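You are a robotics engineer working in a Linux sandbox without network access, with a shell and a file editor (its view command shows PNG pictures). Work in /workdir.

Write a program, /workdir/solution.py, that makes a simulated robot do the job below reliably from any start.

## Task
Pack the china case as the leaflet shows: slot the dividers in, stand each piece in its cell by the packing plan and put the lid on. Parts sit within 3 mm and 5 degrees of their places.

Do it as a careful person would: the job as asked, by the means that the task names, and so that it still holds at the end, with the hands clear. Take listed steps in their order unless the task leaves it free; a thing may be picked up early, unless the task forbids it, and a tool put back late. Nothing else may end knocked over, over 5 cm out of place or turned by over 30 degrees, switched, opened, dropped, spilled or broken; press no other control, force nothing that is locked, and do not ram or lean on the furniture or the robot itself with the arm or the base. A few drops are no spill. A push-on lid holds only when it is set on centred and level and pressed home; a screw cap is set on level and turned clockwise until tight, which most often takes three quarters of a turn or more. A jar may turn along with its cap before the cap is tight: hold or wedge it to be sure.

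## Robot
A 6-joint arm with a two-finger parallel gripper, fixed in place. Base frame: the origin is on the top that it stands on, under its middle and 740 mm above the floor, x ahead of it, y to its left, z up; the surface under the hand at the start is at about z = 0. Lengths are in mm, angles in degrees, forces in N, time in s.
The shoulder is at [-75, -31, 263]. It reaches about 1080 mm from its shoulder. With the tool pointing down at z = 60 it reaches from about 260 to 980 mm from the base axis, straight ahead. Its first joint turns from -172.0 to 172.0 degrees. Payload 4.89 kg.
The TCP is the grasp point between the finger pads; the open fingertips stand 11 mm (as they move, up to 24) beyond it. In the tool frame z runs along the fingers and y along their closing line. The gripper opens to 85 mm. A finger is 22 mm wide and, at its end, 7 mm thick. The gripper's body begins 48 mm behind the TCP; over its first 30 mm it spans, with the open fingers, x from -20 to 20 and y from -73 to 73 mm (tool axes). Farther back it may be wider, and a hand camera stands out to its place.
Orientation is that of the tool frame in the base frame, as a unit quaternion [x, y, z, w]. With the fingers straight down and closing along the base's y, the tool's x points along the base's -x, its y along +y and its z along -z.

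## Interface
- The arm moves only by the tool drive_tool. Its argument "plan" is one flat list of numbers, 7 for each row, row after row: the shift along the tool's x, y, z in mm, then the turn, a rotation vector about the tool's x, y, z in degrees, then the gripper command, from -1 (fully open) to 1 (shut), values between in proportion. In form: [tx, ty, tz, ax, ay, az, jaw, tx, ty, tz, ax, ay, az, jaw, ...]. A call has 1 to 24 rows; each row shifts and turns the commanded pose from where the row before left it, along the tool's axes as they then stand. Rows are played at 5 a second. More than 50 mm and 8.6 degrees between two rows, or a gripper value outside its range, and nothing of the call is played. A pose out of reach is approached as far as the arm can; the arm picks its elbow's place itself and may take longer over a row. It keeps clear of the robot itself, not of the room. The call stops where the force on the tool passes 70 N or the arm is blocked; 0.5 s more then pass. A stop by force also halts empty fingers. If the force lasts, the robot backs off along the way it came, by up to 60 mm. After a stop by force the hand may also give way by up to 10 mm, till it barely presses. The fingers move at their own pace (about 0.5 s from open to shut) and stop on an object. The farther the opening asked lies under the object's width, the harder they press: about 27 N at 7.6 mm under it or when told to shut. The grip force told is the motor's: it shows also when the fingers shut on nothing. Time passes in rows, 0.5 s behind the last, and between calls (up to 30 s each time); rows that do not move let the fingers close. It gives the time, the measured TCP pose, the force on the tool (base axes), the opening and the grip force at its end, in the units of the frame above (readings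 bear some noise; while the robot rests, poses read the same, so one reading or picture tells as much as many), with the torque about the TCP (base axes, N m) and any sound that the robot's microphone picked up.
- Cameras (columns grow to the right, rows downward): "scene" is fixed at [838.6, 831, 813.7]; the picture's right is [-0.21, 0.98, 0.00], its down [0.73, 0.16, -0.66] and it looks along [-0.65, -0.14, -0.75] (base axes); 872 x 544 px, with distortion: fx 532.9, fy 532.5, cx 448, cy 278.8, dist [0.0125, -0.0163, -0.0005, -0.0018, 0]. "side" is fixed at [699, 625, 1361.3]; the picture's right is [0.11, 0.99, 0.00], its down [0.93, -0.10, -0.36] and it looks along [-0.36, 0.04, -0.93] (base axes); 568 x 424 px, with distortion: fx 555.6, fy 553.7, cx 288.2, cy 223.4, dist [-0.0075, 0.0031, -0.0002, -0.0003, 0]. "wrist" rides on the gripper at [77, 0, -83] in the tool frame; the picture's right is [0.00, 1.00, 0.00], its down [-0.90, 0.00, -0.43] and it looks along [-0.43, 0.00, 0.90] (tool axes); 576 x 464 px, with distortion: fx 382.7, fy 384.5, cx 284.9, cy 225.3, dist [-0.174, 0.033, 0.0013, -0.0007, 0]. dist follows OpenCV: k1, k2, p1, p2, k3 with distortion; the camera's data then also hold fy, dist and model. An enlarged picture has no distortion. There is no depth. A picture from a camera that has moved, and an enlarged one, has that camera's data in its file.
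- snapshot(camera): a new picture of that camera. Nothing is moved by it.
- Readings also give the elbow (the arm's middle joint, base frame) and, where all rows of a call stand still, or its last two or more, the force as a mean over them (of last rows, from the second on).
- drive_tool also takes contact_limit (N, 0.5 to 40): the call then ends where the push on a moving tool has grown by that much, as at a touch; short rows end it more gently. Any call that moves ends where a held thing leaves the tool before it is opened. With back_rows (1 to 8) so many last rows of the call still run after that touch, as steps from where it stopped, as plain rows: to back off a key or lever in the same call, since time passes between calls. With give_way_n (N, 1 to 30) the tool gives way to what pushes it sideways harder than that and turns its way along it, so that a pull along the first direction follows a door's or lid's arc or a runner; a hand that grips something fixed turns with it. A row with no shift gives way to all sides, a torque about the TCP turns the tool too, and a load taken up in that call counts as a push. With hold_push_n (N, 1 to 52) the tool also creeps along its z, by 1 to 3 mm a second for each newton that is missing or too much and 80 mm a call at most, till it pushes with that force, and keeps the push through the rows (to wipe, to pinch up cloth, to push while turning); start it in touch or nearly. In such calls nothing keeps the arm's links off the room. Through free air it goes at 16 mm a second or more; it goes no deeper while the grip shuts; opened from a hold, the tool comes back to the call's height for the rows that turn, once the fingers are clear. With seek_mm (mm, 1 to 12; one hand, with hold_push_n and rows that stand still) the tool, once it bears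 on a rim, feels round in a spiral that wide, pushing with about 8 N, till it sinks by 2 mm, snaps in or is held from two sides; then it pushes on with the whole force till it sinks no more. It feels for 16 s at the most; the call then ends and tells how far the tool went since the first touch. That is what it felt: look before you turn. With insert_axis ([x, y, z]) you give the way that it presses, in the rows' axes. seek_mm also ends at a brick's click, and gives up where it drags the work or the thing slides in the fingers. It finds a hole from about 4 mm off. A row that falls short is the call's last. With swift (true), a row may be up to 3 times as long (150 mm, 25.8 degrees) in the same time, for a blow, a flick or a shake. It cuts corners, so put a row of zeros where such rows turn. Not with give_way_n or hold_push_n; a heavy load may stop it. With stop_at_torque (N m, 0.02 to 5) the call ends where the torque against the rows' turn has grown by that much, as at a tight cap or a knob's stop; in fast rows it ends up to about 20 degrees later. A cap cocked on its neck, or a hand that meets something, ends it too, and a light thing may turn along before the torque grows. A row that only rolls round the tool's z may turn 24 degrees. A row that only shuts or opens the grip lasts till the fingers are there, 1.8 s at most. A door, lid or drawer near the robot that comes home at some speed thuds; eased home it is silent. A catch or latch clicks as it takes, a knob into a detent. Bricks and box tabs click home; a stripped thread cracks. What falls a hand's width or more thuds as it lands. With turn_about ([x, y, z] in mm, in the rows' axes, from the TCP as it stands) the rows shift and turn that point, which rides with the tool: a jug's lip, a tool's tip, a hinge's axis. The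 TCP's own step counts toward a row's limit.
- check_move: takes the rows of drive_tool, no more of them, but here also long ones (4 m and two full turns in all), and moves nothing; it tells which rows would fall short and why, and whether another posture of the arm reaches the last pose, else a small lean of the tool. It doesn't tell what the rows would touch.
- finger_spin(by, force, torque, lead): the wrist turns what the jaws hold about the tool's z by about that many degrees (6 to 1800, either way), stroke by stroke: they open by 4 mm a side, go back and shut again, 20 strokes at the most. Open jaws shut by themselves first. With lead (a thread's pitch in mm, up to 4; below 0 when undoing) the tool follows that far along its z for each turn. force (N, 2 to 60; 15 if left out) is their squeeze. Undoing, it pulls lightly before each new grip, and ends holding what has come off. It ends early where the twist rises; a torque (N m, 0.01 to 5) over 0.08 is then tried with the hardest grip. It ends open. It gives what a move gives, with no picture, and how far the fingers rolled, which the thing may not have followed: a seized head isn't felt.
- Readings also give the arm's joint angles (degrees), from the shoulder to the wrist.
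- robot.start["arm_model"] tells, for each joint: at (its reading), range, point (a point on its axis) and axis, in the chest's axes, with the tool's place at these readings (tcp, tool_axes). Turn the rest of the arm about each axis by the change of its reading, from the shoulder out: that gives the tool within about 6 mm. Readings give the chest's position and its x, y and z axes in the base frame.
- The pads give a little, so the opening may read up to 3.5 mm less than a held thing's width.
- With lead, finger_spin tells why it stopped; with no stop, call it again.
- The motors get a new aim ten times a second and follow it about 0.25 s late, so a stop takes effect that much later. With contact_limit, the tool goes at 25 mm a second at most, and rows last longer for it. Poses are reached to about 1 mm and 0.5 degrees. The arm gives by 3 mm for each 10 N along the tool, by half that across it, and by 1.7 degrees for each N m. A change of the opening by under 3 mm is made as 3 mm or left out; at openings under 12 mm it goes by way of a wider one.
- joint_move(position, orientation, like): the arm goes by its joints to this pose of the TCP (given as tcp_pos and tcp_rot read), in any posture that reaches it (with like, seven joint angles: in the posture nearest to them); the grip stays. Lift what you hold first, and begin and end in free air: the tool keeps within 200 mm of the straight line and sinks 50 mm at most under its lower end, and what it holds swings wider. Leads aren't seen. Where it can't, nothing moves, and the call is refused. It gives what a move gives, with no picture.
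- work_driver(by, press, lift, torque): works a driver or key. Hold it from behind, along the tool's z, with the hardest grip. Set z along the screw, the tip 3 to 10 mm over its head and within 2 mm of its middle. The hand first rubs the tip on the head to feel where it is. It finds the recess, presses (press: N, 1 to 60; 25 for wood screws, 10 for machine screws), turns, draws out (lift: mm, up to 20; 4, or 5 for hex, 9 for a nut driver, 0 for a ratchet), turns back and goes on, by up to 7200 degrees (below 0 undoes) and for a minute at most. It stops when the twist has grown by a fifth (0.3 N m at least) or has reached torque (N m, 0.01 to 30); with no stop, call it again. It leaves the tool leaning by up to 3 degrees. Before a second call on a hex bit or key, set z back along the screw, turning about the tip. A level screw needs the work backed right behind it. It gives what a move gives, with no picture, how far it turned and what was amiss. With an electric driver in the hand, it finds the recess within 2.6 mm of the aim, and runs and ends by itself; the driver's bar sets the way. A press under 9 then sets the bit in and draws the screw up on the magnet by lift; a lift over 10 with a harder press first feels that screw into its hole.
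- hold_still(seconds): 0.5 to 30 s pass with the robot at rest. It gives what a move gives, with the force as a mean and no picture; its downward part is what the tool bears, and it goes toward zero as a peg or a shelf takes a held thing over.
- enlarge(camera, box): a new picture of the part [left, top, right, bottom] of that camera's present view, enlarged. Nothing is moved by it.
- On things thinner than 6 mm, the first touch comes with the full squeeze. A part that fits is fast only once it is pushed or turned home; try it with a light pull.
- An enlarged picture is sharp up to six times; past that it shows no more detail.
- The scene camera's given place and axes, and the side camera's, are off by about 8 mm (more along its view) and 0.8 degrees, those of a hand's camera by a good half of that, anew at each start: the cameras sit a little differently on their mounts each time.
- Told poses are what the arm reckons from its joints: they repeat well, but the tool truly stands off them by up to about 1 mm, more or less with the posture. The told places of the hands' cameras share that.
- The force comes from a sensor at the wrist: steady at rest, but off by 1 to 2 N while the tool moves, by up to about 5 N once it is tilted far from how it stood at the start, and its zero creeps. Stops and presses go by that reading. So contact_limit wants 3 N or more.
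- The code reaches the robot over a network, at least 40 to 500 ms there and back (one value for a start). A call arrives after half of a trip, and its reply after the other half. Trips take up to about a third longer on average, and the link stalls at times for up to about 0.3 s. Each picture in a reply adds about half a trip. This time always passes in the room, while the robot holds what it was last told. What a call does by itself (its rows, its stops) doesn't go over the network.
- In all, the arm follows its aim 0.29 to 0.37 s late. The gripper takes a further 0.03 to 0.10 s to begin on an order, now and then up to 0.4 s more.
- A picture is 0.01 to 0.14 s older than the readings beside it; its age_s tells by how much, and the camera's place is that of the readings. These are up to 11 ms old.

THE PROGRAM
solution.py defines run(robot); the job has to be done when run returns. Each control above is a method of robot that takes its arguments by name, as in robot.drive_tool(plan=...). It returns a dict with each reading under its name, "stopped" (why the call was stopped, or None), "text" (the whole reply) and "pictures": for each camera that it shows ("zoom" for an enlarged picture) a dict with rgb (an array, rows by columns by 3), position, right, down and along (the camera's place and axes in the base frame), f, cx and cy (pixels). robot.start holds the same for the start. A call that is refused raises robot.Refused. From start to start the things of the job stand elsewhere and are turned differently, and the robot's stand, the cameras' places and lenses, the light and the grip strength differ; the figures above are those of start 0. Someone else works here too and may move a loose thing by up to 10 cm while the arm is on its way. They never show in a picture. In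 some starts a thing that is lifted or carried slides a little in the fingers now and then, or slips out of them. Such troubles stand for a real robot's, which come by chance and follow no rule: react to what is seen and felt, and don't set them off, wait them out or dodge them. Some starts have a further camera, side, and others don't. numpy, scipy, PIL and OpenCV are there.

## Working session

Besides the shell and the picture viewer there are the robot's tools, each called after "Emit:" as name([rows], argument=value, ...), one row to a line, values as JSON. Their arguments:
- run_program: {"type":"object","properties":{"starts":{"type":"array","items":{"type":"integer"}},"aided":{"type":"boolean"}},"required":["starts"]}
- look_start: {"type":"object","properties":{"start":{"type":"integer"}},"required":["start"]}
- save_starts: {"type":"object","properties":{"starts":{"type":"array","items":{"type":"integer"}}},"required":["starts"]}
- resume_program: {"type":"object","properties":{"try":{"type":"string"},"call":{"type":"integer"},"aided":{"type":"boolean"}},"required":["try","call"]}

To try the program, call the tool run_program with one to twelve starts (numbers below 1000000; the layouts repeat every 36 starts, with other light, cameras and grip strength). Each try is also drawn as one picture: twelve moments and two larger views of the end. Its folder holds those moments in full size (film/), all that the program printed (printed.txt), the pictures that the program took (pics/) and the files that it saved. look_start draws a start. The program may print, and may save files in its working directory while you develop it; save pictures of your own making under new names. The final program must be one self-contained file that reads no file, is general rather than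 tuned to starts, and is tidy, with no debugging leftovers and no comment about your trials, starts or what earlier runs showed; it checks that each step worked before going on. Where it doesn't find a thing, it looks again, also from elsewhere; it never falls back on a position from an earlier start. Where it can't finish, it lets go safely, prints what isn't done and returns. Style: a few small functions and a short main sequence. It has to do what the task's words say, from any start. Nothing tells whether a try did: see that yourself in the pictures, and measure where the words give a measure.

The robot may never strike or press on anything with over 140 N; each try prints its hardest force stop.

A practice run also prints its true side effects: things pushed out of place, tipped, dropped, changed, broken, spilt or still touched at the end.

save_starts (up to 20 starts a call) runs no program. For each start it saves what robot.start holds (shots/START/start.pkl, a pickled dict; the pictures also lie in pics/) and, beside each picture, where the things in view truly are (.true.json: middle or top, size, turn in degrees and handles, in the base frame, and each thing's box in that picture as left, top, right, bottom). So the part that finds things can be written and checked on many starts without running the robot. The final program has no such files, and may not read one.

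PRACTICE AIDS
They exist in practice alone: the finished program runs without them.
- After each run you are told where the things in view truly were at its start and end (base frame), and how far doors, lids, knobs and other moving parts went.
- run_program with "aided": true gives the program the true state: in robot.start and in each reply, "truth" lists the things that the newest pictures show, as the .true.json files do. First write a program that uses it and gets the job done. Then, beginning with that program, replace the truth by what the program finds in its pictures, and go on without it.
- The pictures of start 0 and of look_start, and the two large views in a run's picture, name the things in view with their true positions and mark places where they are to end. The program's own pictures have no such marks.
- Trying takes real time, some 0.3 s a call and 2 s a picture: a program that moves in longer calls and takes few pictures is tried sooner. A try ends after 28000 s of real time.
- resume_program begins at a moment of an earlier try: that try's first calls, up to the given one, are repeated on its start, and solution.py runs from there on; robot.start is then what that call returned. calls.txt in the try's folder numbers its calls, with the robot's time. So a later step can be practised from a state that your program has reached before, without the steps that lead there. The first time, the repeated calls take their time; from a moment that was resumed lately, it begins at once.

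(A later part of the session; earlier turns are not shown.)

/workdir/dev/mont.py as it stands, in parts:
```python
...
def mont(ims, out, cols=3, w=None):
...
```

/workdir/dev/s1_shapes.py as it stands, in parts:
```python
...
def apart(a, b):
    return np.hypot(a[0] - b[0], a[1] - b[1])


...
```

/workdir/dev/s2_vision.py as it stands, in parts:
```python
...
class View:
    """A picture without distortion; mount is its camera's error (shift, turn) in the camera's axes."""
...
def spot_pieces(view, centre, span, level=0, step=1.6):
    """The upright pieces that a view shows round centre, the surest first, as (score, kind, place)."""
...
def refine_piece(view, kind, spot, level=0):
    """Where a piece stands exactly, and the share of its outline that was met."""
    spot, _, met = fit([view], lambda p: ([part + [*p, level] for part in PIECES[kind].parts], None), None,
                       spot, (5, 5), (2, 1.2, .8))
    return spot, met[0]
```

```bash
cd /workdir && ls && ls dev runs | head -80 && cat dev/s1_shapes.py
```

```text
dev
pics
runs
shots
solution.py
start0
v
dev:
base.py
cal1.py
cards.py
col.py
collect.py
data.py
geo.py
meas.py
meas2.py
mont.py
s1_shapes.py
s2_vision.py
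s3_arm.py
scenes.pkl
t_cal.py
t_pieces.py
t_scene.py
x1.pkl

runs:
003_start1
004_start1
007_start1
008_start1
008_start12
008_start22
008_start25
"""Pack the china case: dividers in, each piece into its cell by the plan, lid on.

Lengths are in mm, angles in degrees. A pose on the table is (x, y, yaw).
"""
from collections import namedtuple

import cv2
import numpy as np
from scipy.optimize import least_squares
from scipy.spatial.transform import Rotation


# ---------------------------------------------------------------- geometry

def spin(axis, angle):
    return Rotation.from_euler(axis, angle, degrees=True).as_matrix()


def wrap(angle, period=360):
    return (angle + period / 2) % period - period / 2


def place(pose, points):
    """Points of a thing's own frame, in the base frame."""
    return np.asarray(points, float) @ spin('z', pose[2]).T + [pose[0], pose[1], 0]


def apart(a, b):
    return np.hypot(a[0] - b[0], a[1] - b[1])


def lattice(xs, ys, zs=(0,)):
    return np.array([(x, y, z) for x in xs for y in ys for z in zs], float)


def block(length, width, *heights):
    return lattice((-length / 2, length / 2), (-width / 2, width / 2), heights)


def border(length, width):
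    """Points round a rectangle."""
    xs, ys = np.linspace(-length / 2, length / 2, 9), np.linspace(-width / 2, width / 2, 7)
    return np.vstack([lattice(xs, ys[[0, -1]]), lattice(xs[[0, -1]], ys[1:-1])])


def rings(*profile, count=32):
    """Points on circles (radius, height) round the upright axis."""
    a = np.linspace(0, 2 * np.pi, count, endpoint=False)
    return np.vstack([np.c_[r * np.cos(a), r * np.sin(a), np.full(count, z)] for r, z in profile])


def on_card(xs, ups, foot):
    """Points on the face of a card that leans back from its lower edge at height foot."""
    return lattice(xs, ups) @ spin('x', 61).T + [0, 0, foot]


# ---------------------------------------------------------------- the things

# parts: convex point sets whose outlines show, the uppermost first.
# probes: (colour, weight, points, heights); a probe counts where the colour shows at all its heights.
# edge: the colour step from outside to inside of the outline, or None for any step.
Thing = namedtuple('Thing', 'name parts probes edge')
WARMER, BRIGHTER = np.array([1., 0, -1]), np.array([.4, .5, .2])

FLOOR, SHOULDER, RIM, PITCH = 8, 40, 50, 56
HANDLE = lattice((-24, -8, 8, 24), (0,))
WALLS = [('wood', 1, border(232, 120), (4, 38)), ('wood', -.7, border(266, 154), (4, 38))]
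CASE = Thing('case', [np.vstack([block(246, 134, 0, SHOULDER), block(236.6, 124.6, RIM)])],
             WALLS + [('brown', -.6, HANDLE, (63,))], WARMER)
LID = Thing('lid', [block(246, 134, 0, 42)],
            [(c, .6 * w, p, z) for c, w, p, z in WALLS] + [('brown', .4, HANDLE, (63,))], WARMER)
RACK = Thing('rack', [block(260, 100, 0, 17)],
             [('warm', .6, border(246, 86), (3, 15)), ('warm', -.7, border(280, 120), (3, 15)),
              ('brown', .7, lattice(np.linspace(-120, 120, 9), (-45, -17, 17, 45)), (17,))], WARMER)


def card_probes(colour, weight, xs, ups, foot):
    rows = [on_card(xs, (up,), foot) for up in ups]
    return [(colour, weight / len(rows), row, (row[0, 2],)) for row in rows]


DISC_XS, DISC_UPS = 68.5 * np.arange(-1.5, 2), (83, 156)
PLAN = Thing('plan', [on_card((-150, 150), (0, 222), 31)],
             card_probes('vivid', .8, DISC_XS, DISC_UPS, 31) + card_probes('red', .3, (-36, 36), (19,), 31)
             + card_probes('white', .2, (-120, -70, 70, 120), (15,), 31)
             + card_probes('vivid', -1, DISC_XS, (50, 122), 31), BRIGHTER)
LEAFLET = Thing('leaflet', [on_card((-210, 210), (0, 302), 1)],
                card_probes('white', .6, (-200, -102, 0, 102, 200), (12, 140, 290), 1)
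                + card_probes('warm', .4, (-150, -50, 50, 150), (65, 195), 1)
                + card_probes('white', -.5, (-228, 228), (30, 110, 190), 1)
                + card_probes('white', -.3, (-150, -50, 50, 150), (-18,), 1), BRIGHTER)


def divider(name, length):
    return Thing(name, [block(length, 4, 47)], [], BRIGHTER)


LONG, SHORT = divider('long divider', 226), divider('short divider', 114)

# marks: circles that show whole from above. width, grip: the opening and TCP height for a grasp.
Piece = namedtuple('Piece', 'name parts edge marks width grip')
EGG_CUP = [rings((19.7, 61.5)), rings((22.5, 61), (22, 48), (19.5, 34), (14, 24)), rings((19, 0), (19, 3))]
CORDIAL = [rings((18.5, 63)), rings((21.5, 63), (17.5, 0))]
SHAKER = [rings((11, 66)), rings((17, 60)), rings((17, 48), (17, 59)), rings((16, 46), (21.5, 28), (21.5, 18), (20.5, 0))]
PIECES = {
    'yellow': Piece('yellow egg cup', EGG_CUP, None, ((19.7, 61.5), (22.5, 61)), 45, 68),
    'blue': Piece('blue egg cup', EGG_CUP, None, ((19.7, 61.5), (22.5, 61)), 45, 68),
    'dark': Piece('pepper shaker', SHAKER, None, ((11, 66), (17, 60)), 34, 71),
    'white': Piece('salt shaker', SHAKER, None, ((11, 66), (17, 60)), 34, 71),
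    'red': Piece('cordial cup', CORDIAL, None, ((18.5, 63), (21.5, 63)), 43, 68),
}
```

```bash
cd /workdir && cat dev/s2_vision.py
```

```text
# ---------------------------------------------------------------- seeing

def colour_masks(rgb):
    """Where each colour shows, judged against the blue of the table so that the light cancels."""
    logs = np.log(rgb + 8)
    warmth = logs @ np.float32([.5, .5, -1])
    lit = logs.mean(2) > np.log(45)
    table = lit & (warmth <= min(np.percentile(warmth, 45), -.08))
    logs = logs - (np.median(logs[table], 0) if table.sum() > 200 else np.log(np.float32([105, 135, 170])))
    a, b, light = logs[..., 0] - logs[..., 1], logs @ np.float32([.5, .5, -1]), logs.mean(2)
    red, warm = a > .2 + np.maximum(b, .1), b > .5
    masks = dict(
        warm=warm & ~red, red=red, blue=b < -.17,
        yellow=warm & (a < .13 + .27 * b),
        wood=warm & (a > .13 + .27 * b) & (a < .27 + .39 * b),
        brown=warm & (a > .27 + .39 * b) & ~red,
        white=(b > .14) & ~warm & (abs(a - .72 * b) < .1) & (light > -.5),
        dark=(light < -.6) & (abs(b - .1) < .3) & ~red,
        table=(abs(a) < .11) & (abs(b) < .14))
    masks['vivid'] = masks['yellow'] | masks['blue'] | masks['dark'] | red
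    return {name: mask.astype(np.float32) for name, mask in masks.items()}


class View:
    """A picture without distortion; mount is its camera's error (shift, turn) in the camera's axes."""

    def __init__(self, picture, mount):
        self.rgb = cv2.GaussianBlur(picture['rgb'].astype(np.float32), (0, 0), .7)
        self.masks = colour_masks(self.rgb)
        self.f, self.middle = picture['f'], np.array([picture['cx'], picture['cy']])
        self.told_place = np.array(picture['position'], float)
        self.told_axes = np.array([picture['right'], picture['down'], picture['along']], float).T
        self.mount = mount

    def frame(self, mount=None):
        mount = self.mount if mount is None else mount
        return (self.told_place + self.told_axes @ mount[:3],
                self.told_axes @ Rotation.from_rotvec(mount[3:], degrees=True).as_matrix())

    def pixels(self, points, mount=None):
        origin, axes = self.frame(mount)
        seen = (points - origin) @ axes
        return seen[..., :2] / np.maximum(seen[..., 2:], 1e-3) * self.f + self.middle

    def inside(self, pixels, margin=3):
        return ((pixels > margin) & (pixels < np.array(self.rgb.shape[1::-1]) - 1 - margin)).all(-1)

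    def sample(self, image, points):
        pixels = np.clip(self.pixels(points), -9, 9999).astype(np.float32)
        return cv2.remap(image, pixels.reshape(-1, *pixels.shape[-2:]), None, cv2.INTER_LINEAR)

    def share(self, colour, points):
        return float(self.sample(self.masks[colour], points).mean())

    def scale(self, point):
        """Pixels per mm near a point."""
        return self.f / np.linalg.norm(point - self.frame()[0])


def ground(centre, span, step, z=0):
    ticks = step * np.arange(-int(span / step), int(span / step) + 1)
    xs, ys = np.meshgrid(centre[0] + ticks, centre[1] + ticks, indexing='ij')
    return np.dstack([xs, ys, np.full(xs.shape, z)])


def search(view, thing, centre, span, yaws, step=6):
    """The score and pose at which a thing's colours fit the view best."""
    pad = int(max(np.hypot(p[:, 0], p[:, 1]).max() for _, _, p, _ in thing.probes) / step) + 2
    grid = ground(centre, span + pad * step, step)
    size = len(grid) - 2 * pad
    maps = [np.min([view.sample(view.masks[colour], grid + [0, 0, z]) for z in heights], 0) * weight / len(points)
            for colour, weight, points, heights in thing.probes]
    best = (-np.inf, None)
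    for yaw in yaws:
        score = np.zeros((size, size), np.float32)
        for plane, (_, _, points, _) in zip(maps, thing.probes):
            for i, j, _ in np.rint(place((0, 0, yaw), points) / step).astype(int) + pad:
                score += plane[i:i + size, j:j + size]
        score = cv2.GaussianBlur(score, (0, 0), .6)
        i, j = np.unravel_index(score.argmax(), score.shape)
        if score[i, j] > best[0]:
            best = (float(score[i, j]), np.array([*grid[i + pad, j + pad, :2], yaw]))
    return best


def outline(view, parts, mount):
    """Samples along the visible outline: corner indices and fractions, pixels and outward normals."""
    found, nearer, first = [], [], 0
    for part in parts:
        corners = np.clip(view.pixels(part, mount), -5000, 5000)
        hull = cv2.convexHull(corners.astype(np.float32), returnPoints=False)[:, 0]
        starts, ends = corners[hull], corners[np.roll(hull, -1)]
        lengths = np.linalg.norm(ends - starts, axis=1) + 1e-9
        normals = (ends - starts)[:, ::-1] * [1, -1] / lengths[:, None]
        run = np.arange(1, lengths.sum(), 4)
        side = np.searchsorted(np.cumsum(lengths), run).clip(0, len(hull) - 1)
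        along = 1 - (np.cumsum(lengths)[side] - run) / lengths[side]
        pixels = starts[side] + along[:, None] * (ends - starts)[side]
        shown = view.inside(pixels)
        for on_edge, outward in nearer:
            shown &= (pixels @ outward.T - (on_edge * outward).sum(1)).max(1) > 1.5
        found.append(np.c_[first + hull[side], first + np.roll(hull, -1)[side], along, pixels, normals[side]][shown])
        nearer.append((starts, normals))
        first += len(part)
    found = np.vstack(found)
    return found[:, 0].astype(int), found[:, 1].astype(int), found[:, 2:3], found[:, 3:5], found[:, 5:]


def edge_offsets(view, pixels, normals, reach, edge):
    """How far along each normal the clearest colour step lies, and whether there is one."""
    steps = np.arange(-reach - 1.5, reach + 1.6, .5)
    lines = pixels[:, None] + normals[:, None] * steps[:, None]
    profile = np.mean([cv2.remap(view.rgb, (lines + side * normals[:, None, ::-1] * [1, -1]).astype(np.float32), None,
                                 cv2.INTER_LINEAR, borderMode=cv2.BORDER_REPLICATE) for side in (-1.3, 0, 1.3)], 0)
    change = profile[:, :-2] - profile[:, 2:]
    slope = np.linalg.norm(change, axis=2) if edge is None else change @ edge
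    left, mid, right = slope[:, :-2], slope[:, 1:-1], slope[:, 2:]
    peaks = np.where((mid > left) & (mid >= right), np.minimum(mid, 25) / (1 + (steps[2:-2] / reach) ** 2), 0)
    at = (np.arange(len(pixels)), peaks.argmax(1))
    shift = .25 * (left[at] - right[at]) / np.minimum(left[at] - 2 * mid[at] + right[at], -1e-6)
    return steps[2:-2][at[1]] + shift.clip(-.5, .5), (peaks[at] > 0) & (mid[at] > 5)


def fit(views, shape, edge, guess, slack, reaches):
    """Fit an outline to the views. shape(values) gives the parts and the camera's mount (None: as known).

    Gives the values, how unsure each is, and for each view the share of the outline that was met.
    """
    guess, slack = np.append(guess, 0.), np.append(slack, .05)  # the last value: edges seem shifted by the blur
    values = guess
    for reach in reaches:
        parts, mount = shape(values[:-1])
        aims = []
        for view in views:
            i, j, along, pixels, normals = outline(view, parts, mount)
            if len(i) < 12:
                return values[:-1], slack[:-1], np.zeros(len(views))
            scale = view.scale(parts[0].mean(0))
            offsets, seen = edge_offsets(view, pixels, normals, max(reach * scale, 1.5), edge)
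            aims.append((i[seen], j[seen], along[seen], normals[seen], ((pixels * normals).sum(1) + offsets)[seen], len(i)))

        def misses(trial):
            parts, mount = shape(trial[:-1])
            corners = [view.pixels(np.vstack(parts), mount) for view in views]
            return [((c[i] + along * (c[j] - c[i])) * normals).sum(1) + trial[-1] - aim
                    for c, (i, j, along, normals, aim, _) in zip(corners, aims)]

        result = least_squares(lambda trial: np.concatenate([*misses(trial), (trial - guess) / slack]), values,
                               loss='cauchy', f_scale=max(reach * scale / 4, .4), x_scale=slack, max_nfev=15)
        values = result.x
    doubt = np.sqrt(np.diag(np.linalg.inv(result.jac.T @ result.jac + np.diag(.01 / slack ** 2))))
    met = [np.sum(abs(miss) < max(.9, .5 * scale)) / aim[-1] for miss, aim in zip(misses(values), aims)]
    return values[:-1], doubt[:-1], np.array(met)


def refine(views, thing, pose, reaches=(12, 8, 4, 2, 1)):
    """Fit the pose of a thing that stands on the table."""
    return fit(views, lambda p: ([place(p, part) for part in thing.parts], None), thing.edge, pose, (20, 20, 10), reaches)


def calibrate(views, case):
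    """The case's pose and the wrist camera's mount, from views of the case from all round."""
    values, _, met = fit(views, lambda v: ([place(v, CASE.parts[0])], v[3:]), CASE.edge,
                         [*case, *views[0].mount], (20, 20, 10, 8, 8, 8, 1, 1, 1), (16, 12, 8, 4, 2, 1, 1))
    return values[:3], values[3:], met


def roundness(view, marks, grid):
    """At each point of the grid, how well the edges follow these circles about it (up to 1)."""
    step, total = grid[1, 0, 0] - grid[0, 0, 0], 0
    for radius, height in marks:
        plane = view.sample(view.rgb, grid + [0, 0, height])
        gy, gx = (cv2.Sobel(plane, -1, *order) / 8 for order in ((1, 0), (0, 1)))
        strength = (gx ** 2 + gy ** 2).sum(2) + 12
        ticks = np.arange(-int(radius / step) - 2, int(radius / step) + 3)
        spots = ticks[:, None] + 1j * ticks
        ring = np.exp(-(abs(spots) - radius / step) ** 2)
        ring = ring / ring.sum() * np.exp(2j * np.angle(spots))
        total += (cv2.filter2D((gx ** 2 - gy ** 2).sum(2) / strength, -1, ring.real)
                  + cv2.filter2D(2 * (gx * gy).sum(2) / strength, -1, ring.imag))
    return total / len(marks)


def colouring(view, kind, foot):
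    """How well the colours of something round that stands at foot suit this kind of piece (up to 1)."""
    towards = view.frame()[0] - foot
    front = spin('z', np.degrees(np.arctan2(towards[1], towards[0])))
    flank = rings((21, 20), (21, 30), (19, 38)) if PIECES[kind].parts is SHAKER else rings((21.3, 61.5), (21.5, 52))
    flank = flank[(flank[:, 0] > 12) | (flank[:, 2] > 60)] @ front.T + foot
    mouth = rings((6, 62), (14, 62)) + foot
    if kind == 'red':
        return view.share('red', np.vstack([flank, mouth]))
    if kind in ('yellow', 'blue'):
        return min(2 * view.share(kind, flank), view.share('white', mouth) + view.share('dark', mouth))
    plain = 1 - 2 * sum(view.share(c, np.vstack([flank, rings((21, 61)) + foot])) for c in ('blue', 'yellow', 'red'))
    body, near = view.sample(view.rgb, flank), view.sample(view.rgb, rings((45, 0), (60, 0)) + foot)
    pale = np.clip(.5 + 1.5 * np.log((np.median(body[..., 0]) + 8) / (np.median(near[..., 0]) + 8) * 1.05), 0, 1)
    return min(plain, pale if kind == 'white' else 1 - pale)


def spot_pieces(view, centre, span, level=0, step=1.6):
    """The upright pieces that a view shows round centre, the surest first, as (score, kind, place)."""
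    grid, found = ground(centre, span, step, level), []
    shown = view.inside(view.pixels(grid + [0, 0, 62]), 10)
    for marks in dict.fromkeys(piece.marks for piece in PIECES.values()):
        score = roundness(view, marks, grid) * shown
        for i, j in np.argwhere((score > .25) & (score == cv2.dilate(score, np.ones((9, 9))))):
            suits, kind = max((colouring(view, kind, grid[i, j]), kind) for kind in PIECES if PIECES[kind].marks == marks)
            if suits > .45:
                found.append((score[i, j] + .3 * suits, kind, grid[i, j, :2]))
    kept = []
    for piece in sorted(found, key=lambda piece: -piece[0]):
        if all(apart(piece[2], other[2]) > 36 for other in kept):
            kept.append(piece)
    return kept


def refine_piece(view, kind, spot, level=0):
    """Where a piece stands exactly, and the share of its outline that was met."""
    spot, _, met = fit([view], lambda p: ([part + [*p, level] for part in PIECES[kind].parts], None), None,
                       spot, (5, 5), (2, 1.2, .8))
    return spot, met[0]
```

```bash
cd /workdir && cat dev/s3_arm.py dev/collect.py dev/t_pieces.py; nproc; free -g
```

```text
# ---------------------------------------------------------------- moving

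SHOULDER_AT = np.array([60., 0, 263])
ABOVE_ALL, TRAVEL = 330, 165


def attitude(heading, tilt=0):
    """Tool axes with the fingers down and the camera facing along heading; tilt swings the fingers that way."""
    return spin('z', heading) @ spin('y', -tilt) @ np.diag([-1., 1, -1])


def posture(position, axes):
    """For a tool pose: the first and last joint's angles, the arm's stretch and the two wrist housings."""
    centre = position - 242 * axes[:, 2]
    out = centre - SHOULDER_AT
    swing = np.degrees(np.arctan2(out[1], out[0]) - np.arcsin(min(134 / np.hypot(out[0], out[1]), 1)))
    across = spin('z', swing)[:, 1]
    link = np.cross(axes[:, 2], across)
    link /= np.linalg.norm(link)
    roll = np.degrees(np.arctan2(np.cross(-link, axes[:, 0]) @ axes[:, 2], -link @ axes[:, 0]))
    inner = centre - 100 * link - 134 * across
    return swing, roll, np.linalg.norm(inner - SHOULDER_AT), np.array([centre, centre - 100 * link, inner])


def in_reach(position, heading, tilt=0, stretch=803):
    _, roll, needed, _ = posture(np.asarray(position, float), attitude(heading, tilt))
    return abs(roll) < 169 and needed < stretch


class Arm:
    def __init__(self, robot):
        self.robot, self.reading = robot, robot.start
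        self.jaw, self.mount = -1., np.zeros(6)

    @property
    def position(self):
        return np.array(self.reading['tcp_pos'], float)

    @property
    def axes(self):
        return Rotation.from_quat(self.reading['tcp_rot']).as_matrix()

    @property
    def heading(self):
        return np.degrees(np.arctan2(-self.axes[0, 1], self.axes[1, 1]))

    @property
    def tilt(self):
        return np.degrees(np.arcsin(self.axes[:, 2] @ spin('z', self.heading)[:, 0]))

    def follow(self, poses, **options):
        """Drive through poses (position, axes). True if nothing stopped the tool."""
        rows, (at, axes) = [], (self.position, self.axes)
        for position, new_axes in poses:
            rows.append([*axes.T @ (position - at), *Rotation.from_matrix(axes.T @ new_axes).as_rotvec(degrees=True), self.jaw])
            at, axes = position, new_axes
        for first in range(0, len(rows), 24):
            self.reading = self.robot.drive_tool(plan=np.ravel(rows[first:first + 24]).tolist(), **options)
            if self.reading['stopped']:
                return False
        return True

    def move(self, position, heading=None, tilt=0, step=40, **options):
        """Go straight there, turning the way round that the last joint allows."""
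        heading = self.heading if heading is None else heading
        ends = []
        for at, facing, lean in ((self.position, self.heading, self.tilt), (np.array(position, float), heading, tilt)):
            swing = posture(at, attitude(facing, lean))[0]
            ends.append(np.array([*at, swing + wrap(facing - swing), lean]))
        way = ends[1] - ends[0]
        count = int(max(np.linalg.norm(way[:3]) / step, np.hypot(*way[3:]) / 7.5)) + 1
        return self.follow([(p[:3], attitude(*p[3:])) for p in np.linspace(*ends, count + 1)[1:]], **options)

    def rise(self, height, step=40):
        if self.position[2] < height - 3:
            self.move([*self.position[:2], height], tilt=self.tilt, step=step)

    def travel(self, position, heading, tilt=0, height=TRAVEL):
        """Up, across and down."""
        self.rise(height)
        self.move([*position[:2], max(height, position[2])], heading, tilt)
        if position[2] < height:
            self.move(position, heading, tilt)

    def set_opening(self, width):
        self.jaw = float(np.clip(1 - width / 42.5, -1, 1))
        self.follow([(self.position, self.axes)])

    def look(self, camera='wrist', box=None):
        height, width = self.robot.start['pictures'][camera]['rgb'].shape[:2]
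        picture = self.robot.enlarge(camera=camera, box=box or [0, 0, width, height])['pictures']['zoom']
        return View(picture, self.mount if camera == 'wrist' else np.zeros(6))

import pickle
class Rec:
    def __init__(s, r): s.r=r; s.start=r.start; s.Refused=r.Refused; s.pics=[]; s.tag=''; s.truth={}; s.note(r.start)
    def note(s, x):
        for t in x.get('truth', []): s.truth[(t['name'], tuple(np.round(np.array(t['centre'][:2])/8)))] = t
    def __getattr__(s, n):
        def f(**k):
            x = getattr(s.r, n)(**k); s.note(x)
            if n == 'enlarge': s.pics.append(dict(tag=s.tag, pic=x['pictures']['zoom'], truth=x.get('truth')))
            elif x['stopped']: print('STOP', s.tag, x['stopped'])
            return x
        return f
def run(robot):
    robot = Rec(robot); arm = Arm(robot); arm.rise(ABOVE_ALL)
    case = [t for t in robot.start['truth'] if t['name'] == 'china case'][0]; case = np.array([*case['centre'][:2], case['yaw']]) + [9, -7, 3]
    swing = posture(np.array([*case[:2], 300]), attitude(0))[0]; views = []
    robot.tag = 'survey'
    for h in swing + np.arange(-150, 151, 60):
        arm.move([*case[:2], ABOVE_ALL], h); views.append(arm.look())
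    robot.tag = 'side'
    for side in (1, -1):
        h = case[2] + 90 * side; h = swing + np.clip(wrap(h - swing), -155, 155)
        arm.move(place(case, [0, -95 * side, 200]), h); views.append(arm.look())
    p, m, met = calibrate(views, case); print(np.round(p, 2), np.round(m, 2), np.round(met, 2)); arm.mount = m
    for t in [t for t in robot.start['truth'] if 'cup' in t['name'] or 'shaker' in t['name']]:
        c = np.array([*t['centre'][:2], 68.]); h = posture(c, attitude(0))[0]; robot.tag = 'hover ' + t['name']
        if in_reach(c + [0, 0, 110], h): arm.travel(c + [0, 0, 110], h - 90); arm.look()
        else:
            h = h - 155; arm.travel(c - 130 * attitude(h, -35)[:, 2], h, -35); arm.look()
        print(t['name'], np.round(posture(arm.position, arm.axes)[:3]), arm.reading['joint angles'])
    pickle.dump(dict(pics=robot.pics, mount=m, case=p), open('log.pkl', 'wb'))
import sys,time,pickle,glob; sys.path.insert(0,'dev')
exec(open('dev/s1_shapes.py').read()+open('dev/s2_vision.py').read())
np.set_printoptions(precision=1,suppress=True,linewidth=150)
D=pickle.load(open('dev/scenes.pkl','rb'))
for f in sorted(glob.glob(sys.argv[1]+'/log.pkl')):
    s=int(f.split('start')[1].split('/')[0]); L=pickle.load(open(f,'rb'))
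    T=[t for t in L['pics'][0]['truth'] if 'cup' in t['name'] or 'shaker' in t['name']]
    T={tuple(t['centre'][:2]):t['name'] for p in L['pics'] for t in p['truth'] if 'cup' in t['name'] or 'shaker' in t['name']}
    res={k:[] for k in T}; false=[]; t0=time.time()
    for n,p in enumerate(L['pics']):
        v=View(p['pic'],L['mount'])
        for sc,k,xy in spot_pieces(v,L['case'],620):
            c=min(T,key=lambda c:apart(c,xy)); q,met=refine_piece(v,k,xy)
            if apart(c,xy)<12: res[c].append(f"{'h' if n>7 else ''}{k[0]}{sc*100:.0f}/{met*100:.0f}/{apart(q,c):.1f}")
            else: false.append((n,k,int(sc*100),int(met*100),int(apart(c,xy))))
    print('start',s,round((time.time()-t0)/len(L['pics']),1))
    for c in T: print('  ',T[c][:4],' '.join(res[c][:8]))
    print('  false',false)
2
               total        used        free      shared  buff/cache   available
Mem:               3           0           3           0           0           3
Swap:              0           0           0
```

View /workdir/start0/pics/000_scene.png

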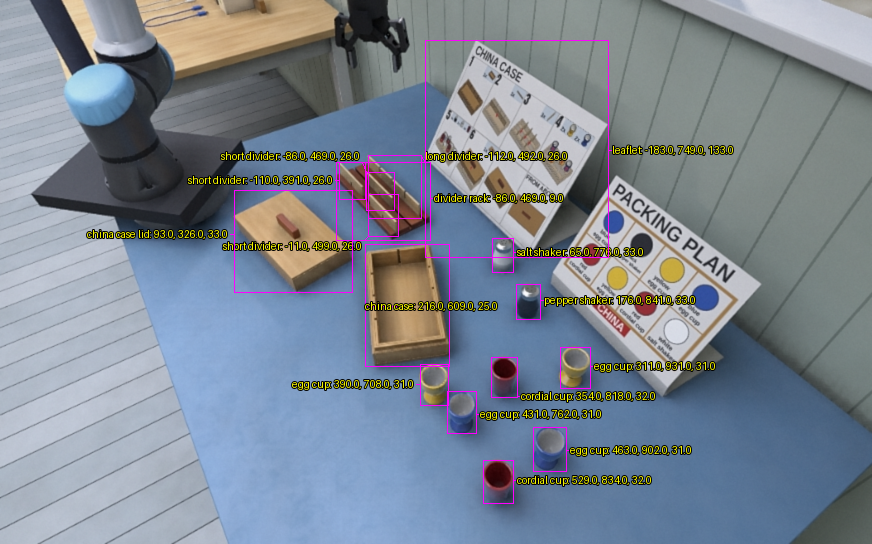

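```bash
cd /workdir && cat dev/mont.py; ls runs/008_start1 runs/008_start1/pics | head -40; python3 - <<'E'
import pickle
L=pickle.load(open('runs/008_start1/log.pkl','rb'))
for t in L['pics'][0]['truth']: print(t)
E
ls shots/0/pics; python3 -c "
import json
d=json.load(open('/workdir/shots/0/pics/000_scene.true.json'))
for t in (d if isinstance(d,list) else d.get('things',d)): print(t)
" | cut -c1-250
```

```text
import sys, cv2, numpy as np
def mont(ims, out, cols=3, w=None):
    ims=[cv2.imread(i) if isinstance(i,str) else i for i in ims]
    if w: ims=[cv2.resize(i,(w,int(i.shape[0]*w/i.shape[1])),interpolation=cv2.INTER_AREA if w<i.shape[1] else cv2.INTER_CUBIC) for i in ims]
    H=max(i.shape[0] for i in ims); W=max(i.shape[1] for i in ims)
    rows=-(-len(ims)//cols)
    M=np.zeros((rows*H,cols*W,3),np.uint8)
    for k,i in enumerate(ims):
        M[k//cols*H:k//cols*H+i.shape[0],k%cols*W:k%cols*W+i.shape[1]]=i
    cv2.imwrite(out,M)
if __name__=='__main__':
    mont(sys.argv[4:], sys.argv[1], int(sys.argv[2]), int(sys.argv[3]) or None)
runs/008_start1:
calls.txt
film
film.png
log.pkl
pics
printed.txt
solution.py

runs/008_start1/pics:
000_scene.json
000_scene.png
000_side.json
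000_side.png
000_wrist.json
000_wrist.png
004_zoom.json
004_zoom.png
006_zoom.json
006_zoom.png
009_zoom.json
009_zoom.png
011_zoom.json
011_zoom.png
014_zoom.json
014_zoom.png
016_zoom.json
016_zoom.png
019_zoom.json
019_zoom.png
023_zoom.json
023_zoom.png
025_zoom.json
025_zoom.png
028_zoom.json
028_zoom.png
030_zoom.json
030_zoom.png
032_zoom.json
032_zoom.png
{'name': 'china case', 'centre': [542.0, -221.0, 25.0], 'size': [246.0, 134.0, 50.0], 'yaw': -48.0, 'tilt': 0, 'foot_top_z': [0.0, 50.0]}
{'name': 'long divider', 'centre': [542.0, 48.0, 26.0], 'size': [226.0, 4.0, 42.0], 'yaw': -50.0, 'tilt': 0, 'foot_top_z': [5.0, 47.0]}
{'name': 'short divider', 'centre': [441.0, 60.0, 26.0], 'size': [114.0, 4.0, 42.0], 'yaw': -50.0, 'tilt': 0, 'foot_top_z': [5.0, 47.0]}
{'name': 'short divider', 'centre': [535.0, -52.0, 26.0], 'size': [114.0, 4.0, 42.0], 'yaw': -50.0, 'tilt': 0, 'foot_top_z': [5.0, 47.0]}
{'name': 'short divider', 'centre': [515.0, 26.0, 26.0], 'size': [114.0, 4.0, 42.0], 'yaw': -50.0, 'tilt': 0, 'foot_top_z': [5.0, 47.0]}
{'name': 'egg cup', 'centre': [663.0, -111.0, 31.0], 'size': [45.0, 43.0, 62.0], 'yaw': -85.0, 'tilt': 0, 'foot_top_z': [0.0, 62.0]}
{'name': 'egg cup', 'centre': [642.0, -519.0, 31.0], 'size': [45.0, 43.0, 62.0], 'yaw': -30.0, 'tilt': 0, 'foot_top_z': [0.0, 62.0]}
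{'name': 'egg cup', 'centre': [766.0, -291.0, 31.0], 'size': [45.0, 43.0, 62.0], 'yaw': 85.0, 'tilt': 0, 'foot_top_z': [0.0, 62.0]}
{'name': 'egg cup', 'centre': [752.0, -150.0, 31.0], 'size': [45.0, 43.0, 62.0], 'yaw': -65.0, 'tilt': 0, 'foot_top_z': [0.0, 62.0]}
{'name': 'cordial cup', 'centre': [479.0, -379.0, 32.0], 'size': [43.0, 41.0, 64.0], 'yaw': -37.0, 'tilt': 0, 'foot_top_z': [0.0, 64.0]}
{'name': 'cordial cup', 'centre': [913.0, -406.0, 32.0], 'size': [43.0, 41.0, 64.0], 'yaw': -143.0, 'tilt': 0, 'foot_top_z': [0.0, 64.0]}
{'name': 'salt shaker', 'centre': [750.0, -460.0, 33.0], 'size': [43.0, 43.0, 66.0], 'yaw': 139.0, 'tilt': 0, 'foot_top_z': [0.0, 66.0]}
{'name': 'pepper shaker', 'centre': [445.0, -469.0, 33.0], 'size': [43.0, 43.0, 66.0], 'yaw': -177.0, 'tilt': 0, 'foot_top_z': [0.0, 66.0]}
{'name': 'china case lid', 'centre': [284.0, -14.0, 33.0], 'size': [246.0, 134.0, 66.0], 'yaw': -41.0, 'tilt': 0, 'foot_top_z': [0.0, 66.0]}
{'name': 'divider rack', 'centre': [515.0, 26.0, 9.0], 'size': [260.0, 100.0, 17.0], 'yaw': -50.0, 'tilt': 0, 'foot_top_z': [0.0, 17.0]}
000_scene.json
000_scene.png
000_scene.true.json
000_side.json
000_side.png
000_side.true.json
000_wrist.json
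000_wrist.png
000_wrist.true.json
{'name': 'china case', 'centre': [216.0, 609.0, 25.0], 'size': [246.0, 134.0, 50.0], 'yaw': 21.0, 'tilt': 0, 'foot_top_z': [0.0, 50.0], 'box': [365, 244, 449, 366]}
{'name': 'long divider', 'centre': [-112.0, 492.0, 26.0], 'size': [226.0, 4.0, 42.0], 'yaw': 47.0, 'tilt': 0, 'foot_top_z': [5.0, 47.0], 'box': [368, 155, 421, 218]}
{'name': 'short divider', 'centre': [-110.0, 391.0, 26.0], 'size': [114.0, 4.0, 42.0], 'yaw': 47.0, 'tilt': 0, 'foot_top_z': [5.0, 47.0], 'box': [339, 162, 365, 199]}
{'name': 'short divider', 'centre': [-11.0, 499.0, 26.0], 'size': [114.0, 4.0, 42.0], 'yaw': 47.0, 'tilt': 0, 'foot_top_z': [5.0, 47.0], 'box': [368, 194, 398, 236]}
{'name': 'short divider', 'centre': [-86.0, 469.0, 26.0], 'size': [114.0, 4.0, 42.0], 'yaw': 47.0, 'tilt': 0, 'foot_top_z': [5.0, 47.0], 'box': [366, 172, 394, 210]}
{'name': 'egg cup', 'centre': [431.0, 762.0, 31.0], 'size': [45.0, 43.0, 62.0], 'yaw': -52.0, 'tilt': 0, 'foot_top_z': [0.0, 62.0], 'box': [447, 391, 476, 433]}
{'name': 'egg cup', 'centre': [463.0, 902.0, 31.0], 'size': [45.0, 43.0, 62.0], 'yaw': -154.0, 'tilt': 0, 'foot_top_z': [0.0, 62.0], 'box': [533, 427, 566, 471]}
{'name': 'egg cup', 'centre': [390.0, 708.0, 31.0], 'size': [45.0, 43.0, 62.0], 'yaw': 134.0, 'tilt': 0, 'foot_top_z': [0.0, 62.0], 'box': [420, 364, 448, 405]}
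{'name': 'egg cup', 'centre': [311.0, 931.0, 31.0], 'size': [45.0, 43.0, 62.0], 'yaw': -59.0, 'tilt': 0, 'foot_top_z': [0.0, 62.0], 'box': [560, 347, 590, 388]}
{'name': 'cordial cup', 'centre': [354.0, 818.0, 32.0], 'size': [43.0, 41.0, 64.0], 'yaw': -110.0, 'tilt': 0, 'foot_top_z': [0.0, 64.0], 'box': [491, 357, 517, 397]}
{'name': 'cordial cup', 'centre': [529.0, 834.0, 32.0], 'size': [43.0, 41.0, 64.0], 'yaw': -7.0, 'tilt': 0, 'foot_top_z': [0.0, 64.0], 'box': [483, 460, 513, 503]}
{'name': 'salt shaker', 'centre': [65.0, 776.0, 33.0], 'size': [43.0, 43.0, 66.0], 'yaw': -26.0, 'tilt': 0, 'foot_top_z': [0.0, 66.0], 'box': [492, 238, 513, 272]}
{'name': 'pepper shaker', 'centre': [176.0, 841.0, 33.0], 'size': [43.0, 43.0, 66.0], 'yaw': 147.0, 'tilt': 0, 'foot_top_z': [0.0, 66.0], 'box': [516, 284, 540, 319]}
{'name': 'china case lid', 'centre': [93.0, 326.0, 33.0], 'size': [246.0, 134.0, 66.0], 'yaw': 53.0, 'tilt': 0, 'foot_top_z': [0.0, 66.0], 'box': [234, 190, 352, 292]}
{'name': 'divider rack', 'centre': [-86.0, 469.0, 9.0], 'size': [260.0, 100.0, 17.0], 'yaw': 47.0, 'tilt': 0, 'foot_top_z': [0.0, 17.0], 'box': [336, 162, 430, 240]}
{'name': 'leaflet', 'centre': [-183.0, 749.0, 133.0], 'size': [420.0, 193.0, 265.0], 'yaw': 45.0, 'tilt': 0, 'foot_top_z': [0.0, 265.0], 'box': [425, 40, 608, 257]}
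```

```bash
cd /workdir && cat > dev/t_pieces.py <<'E'
import sys,time,pickle,glob; sys.path.insert(0,'dev')
exec(open('dev/s1_shapes.py').read()+open('dev/s2_vision.py').read())
np.set_printoptions(precision=1,suppress=True,linewidth=150)
for f in sorted(glob.glob(sys.argv[1]+'/log.pkl')):
    s=int(f.split('start')[1].split('/')[0]); L=pickle.load(open(f,'rb'))
    T={tuple(t['centre'][:2]):t['name'] for p in L['pics'] for t in p['truth'] if 'cup' in t['name'] or 'shaker' in t['name']}
    res={k:[] for k in T}; false=[]; t0=time.time()
    for n,p in enumerate(L['pics']):
        v=View(p['pic'],L['mount'])
        for sc,k,xy in spot_pieces(v,L['case'],620):
            if sc<.65: continue
            c=min(T,key=lambda c:apart(c,xy)); q,met=refine_piece(v,k,xy)
            if apart(c,xy)<12: res[c].append(f"{'h' if n>7 else ''}{k[0]}{sc*100:.0f}/{met*100:.0f}/{apart(q,c):.1f}")
            else: false.append((round(sc+met,2),n,k,int(sc*100),int(met*100),int(apart(c,xy))))
    print('start',s,round((time.time()-t0)/len(L['pics']),1))
    for c in T: print('  ',T[c][:4],' '.join(res[c][:7]))
    print('  false',len(false),[f[1:] for f in sorted(false)[::-1][:4]])
E
python3 dev/t_pieces.py 'runs/008*' | cut -c1-170
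```

```text
start 1 0.8
   egg  b116/94/1.3 b111/94/1.2 b99/93/0.8 b99/88/1.1 b108/93/1.0 b99/75/3.0 b113/98/0.9
   egg  b112/92/2.3 b100/90/2.9 b109/83/2.0 hb114/85/0.1 hb104/83/4.3 hb119/90/2.1
   egg  y123/95/0.3 y118/85/1.2 y111/89/1.9 y118/93/0.8 y91/81/1.1 hy65/35/3.2 hy124/90/0.3
   egg  y118/92/1.1 y114/84/1.7 y112/89/2.2 y118/87/0.8 y110/93/4.7 y87/90/1.0 hy124/90/0.6
   cord r121/82/1.7 r122/74/1.7 r120/81/1.4 r121/78/1.3 r112/79/0.9 r112/92/1.7 r120/75/4.5
   cord r105/85/5.3 hr92/89/1.6 hr97/84/4.2 hr119/94/1.0
   salt w97/75/1.9 w92/85/2.9 hd88/72/2.6 hd101/66/2.1 hd102/86/0.1
   pepp d111/89/1.3 d103/76/2.9 d113/80/1.3 hd109/78/1.2 hd111/79/0.6
  false 33 [(11, 'dark', 80, 43, 13), (7, 'dark', 79, 42, 82), (0, 'white', 72, 40, 151), (14, 'white', 89, 18, 54)]
start 12 0.9
   egg  d79/35/8.0 b119/95/0.7 b117/97/1.1 b115/92/1.0 b118/97/0.8 b101/81/1.7 b120/99/1.0
   egg  b93/73/0.5 b103/78/2.5 b103/87/2.1 hb121/91/0.5 hb111/92/0.9
   egg  y124/94/0.4 y113/93/0.8 y113/92/1.5 y116/88/0.7 y114/87/3.1 hy121/84/0.6 hy124/91/1.0
   egg  y118/92/3.8 hy120/88/0.4 hy124/95/2.4 hy124/90/0.8
   cord r124/87/1.0 r124/69/1.4 r124/70/1.9 r125/84/0.9 r124/85/1.8 hr122/91/2.8 hr116/93/0.7
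   cord r122/80/1.0 r116/78/2.0 r121/84/0.8 hr104/74/1.3 hr125/79/1.2 hr124/80/2.0 hr114/87/0.7
   salt w84/87/2.7 hw99/73/2.1 hw80/76/0.9 hw108/71/0.6
   pepp d114/76/2.4 d105/86/3.4 d110/83/1.7 d73/71/3.1 d104/73/2.8 hd94/70/4.1 hd113/74/0.1
  false 44 [(3, 'red', 79, 51, 150), (4, 'red', 83, 33, 148), (3, 'white', 75, 41, 48), (1, 'white', 78, 36, 51)]
start 22 0.9
   egg  b99/92/3.7 b107/96/2.8 b97/81/2.8 hb117/86/0.3 hb113/93/1.3 hb116/94/1.0 hb109/83/1.6
   egg  hb114/91/0.7 hb99/85/3.9
   egg  hy118/84/1.2 hy109/90/2.1 hy121/85/0.6
   egg  y113/89/7.9 hy122/87/1.0 hy124/92/0.5
   cord r109/69/4.4 r115/77/2.7 hr72/66/1.2 hr111/80/2.9 hr116/87/0.3 hr108/76/3.0 hr115/82/1.2
   cord r120/72/2.6 r122/89/2.1 r119/87/1.4 r122/88/1.6 r123/80/2.2 r114/89/1.2 r110/89/4.1
   salt w91/52/9.7 hw94/68/3.3 hw93/78/0.6 hw93/63/3.2 hw101/81/0.6
   pepp d96/85/3.4 d93/79/3.2 d95/88/1.8 d99/75/2.3 d106/85/1.6 d96/91/1.3 d80/76/3.5
  false 41 [(0, 'yellow', 109, 80, 12), (1, 'red', 80, 40, 165), (2, 'dark', 66, 53, 461), (0, 'white', 68, 47, 208)]
start 25 0.9
   egg  b110/96/1.9 b68/77/2.6 b101/80/2.7 b104/95/1.9 b77/62/3.9 hb115/88/0.8 hb110/92/1.0
   egg  b93/88/1.4 b103/92/3.1 hb110/92/0.8 hb86/75/0.7 hb121/99/1.1 hb112/88/1.7 hb107/85/2.4
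   egg  y72/69/4.9 y117/96/4.5 hy124/89/1.4 hy118/90/0.3 hy124/98/1.7
   egg  y124/96/1.8 y123/98/3.1 y92/86/3.0 y123/89/1.2 hy122/90/0.6 hy73/82/0.9 hy110/87/0.9
   cord r121/81/3.3 r116/78/4.3 r114/74/3.2 r96/84/1.8 r112/84/5.3 hr123/91/2.6 hr118/90/1.2
   cord r124/79/0.8 r125/76/1.5 r125/83/1.2 r121/81/0.6 r119/81/0.8 r112/98/1.1 r119/90/4.0
   salt w93/82/6.2 hw111/77/0.9
   pepp d87/82/6.2 hd101/72/2.1 hd101/81/1.3
  false 44 [(3, 'white', 66, 64, 398), (7, 'dark', 82, 36, 79), (4, 'red', 71, 46, 179), (0, 'white', 73, 43, 233)]
```

```bash
cd /workdir && python3 - <<'E'
import sys,pickle; sys.path.insert(0,'dev')
from mont import *
L=pickle.load(open('runs/008_start22/log.pkl','rb'))
mont([p['pic']['rgb'][...,::-1] for p in L['pics'][:12]],'v/a.png',4,400)
E
```

```text
(no output)
```

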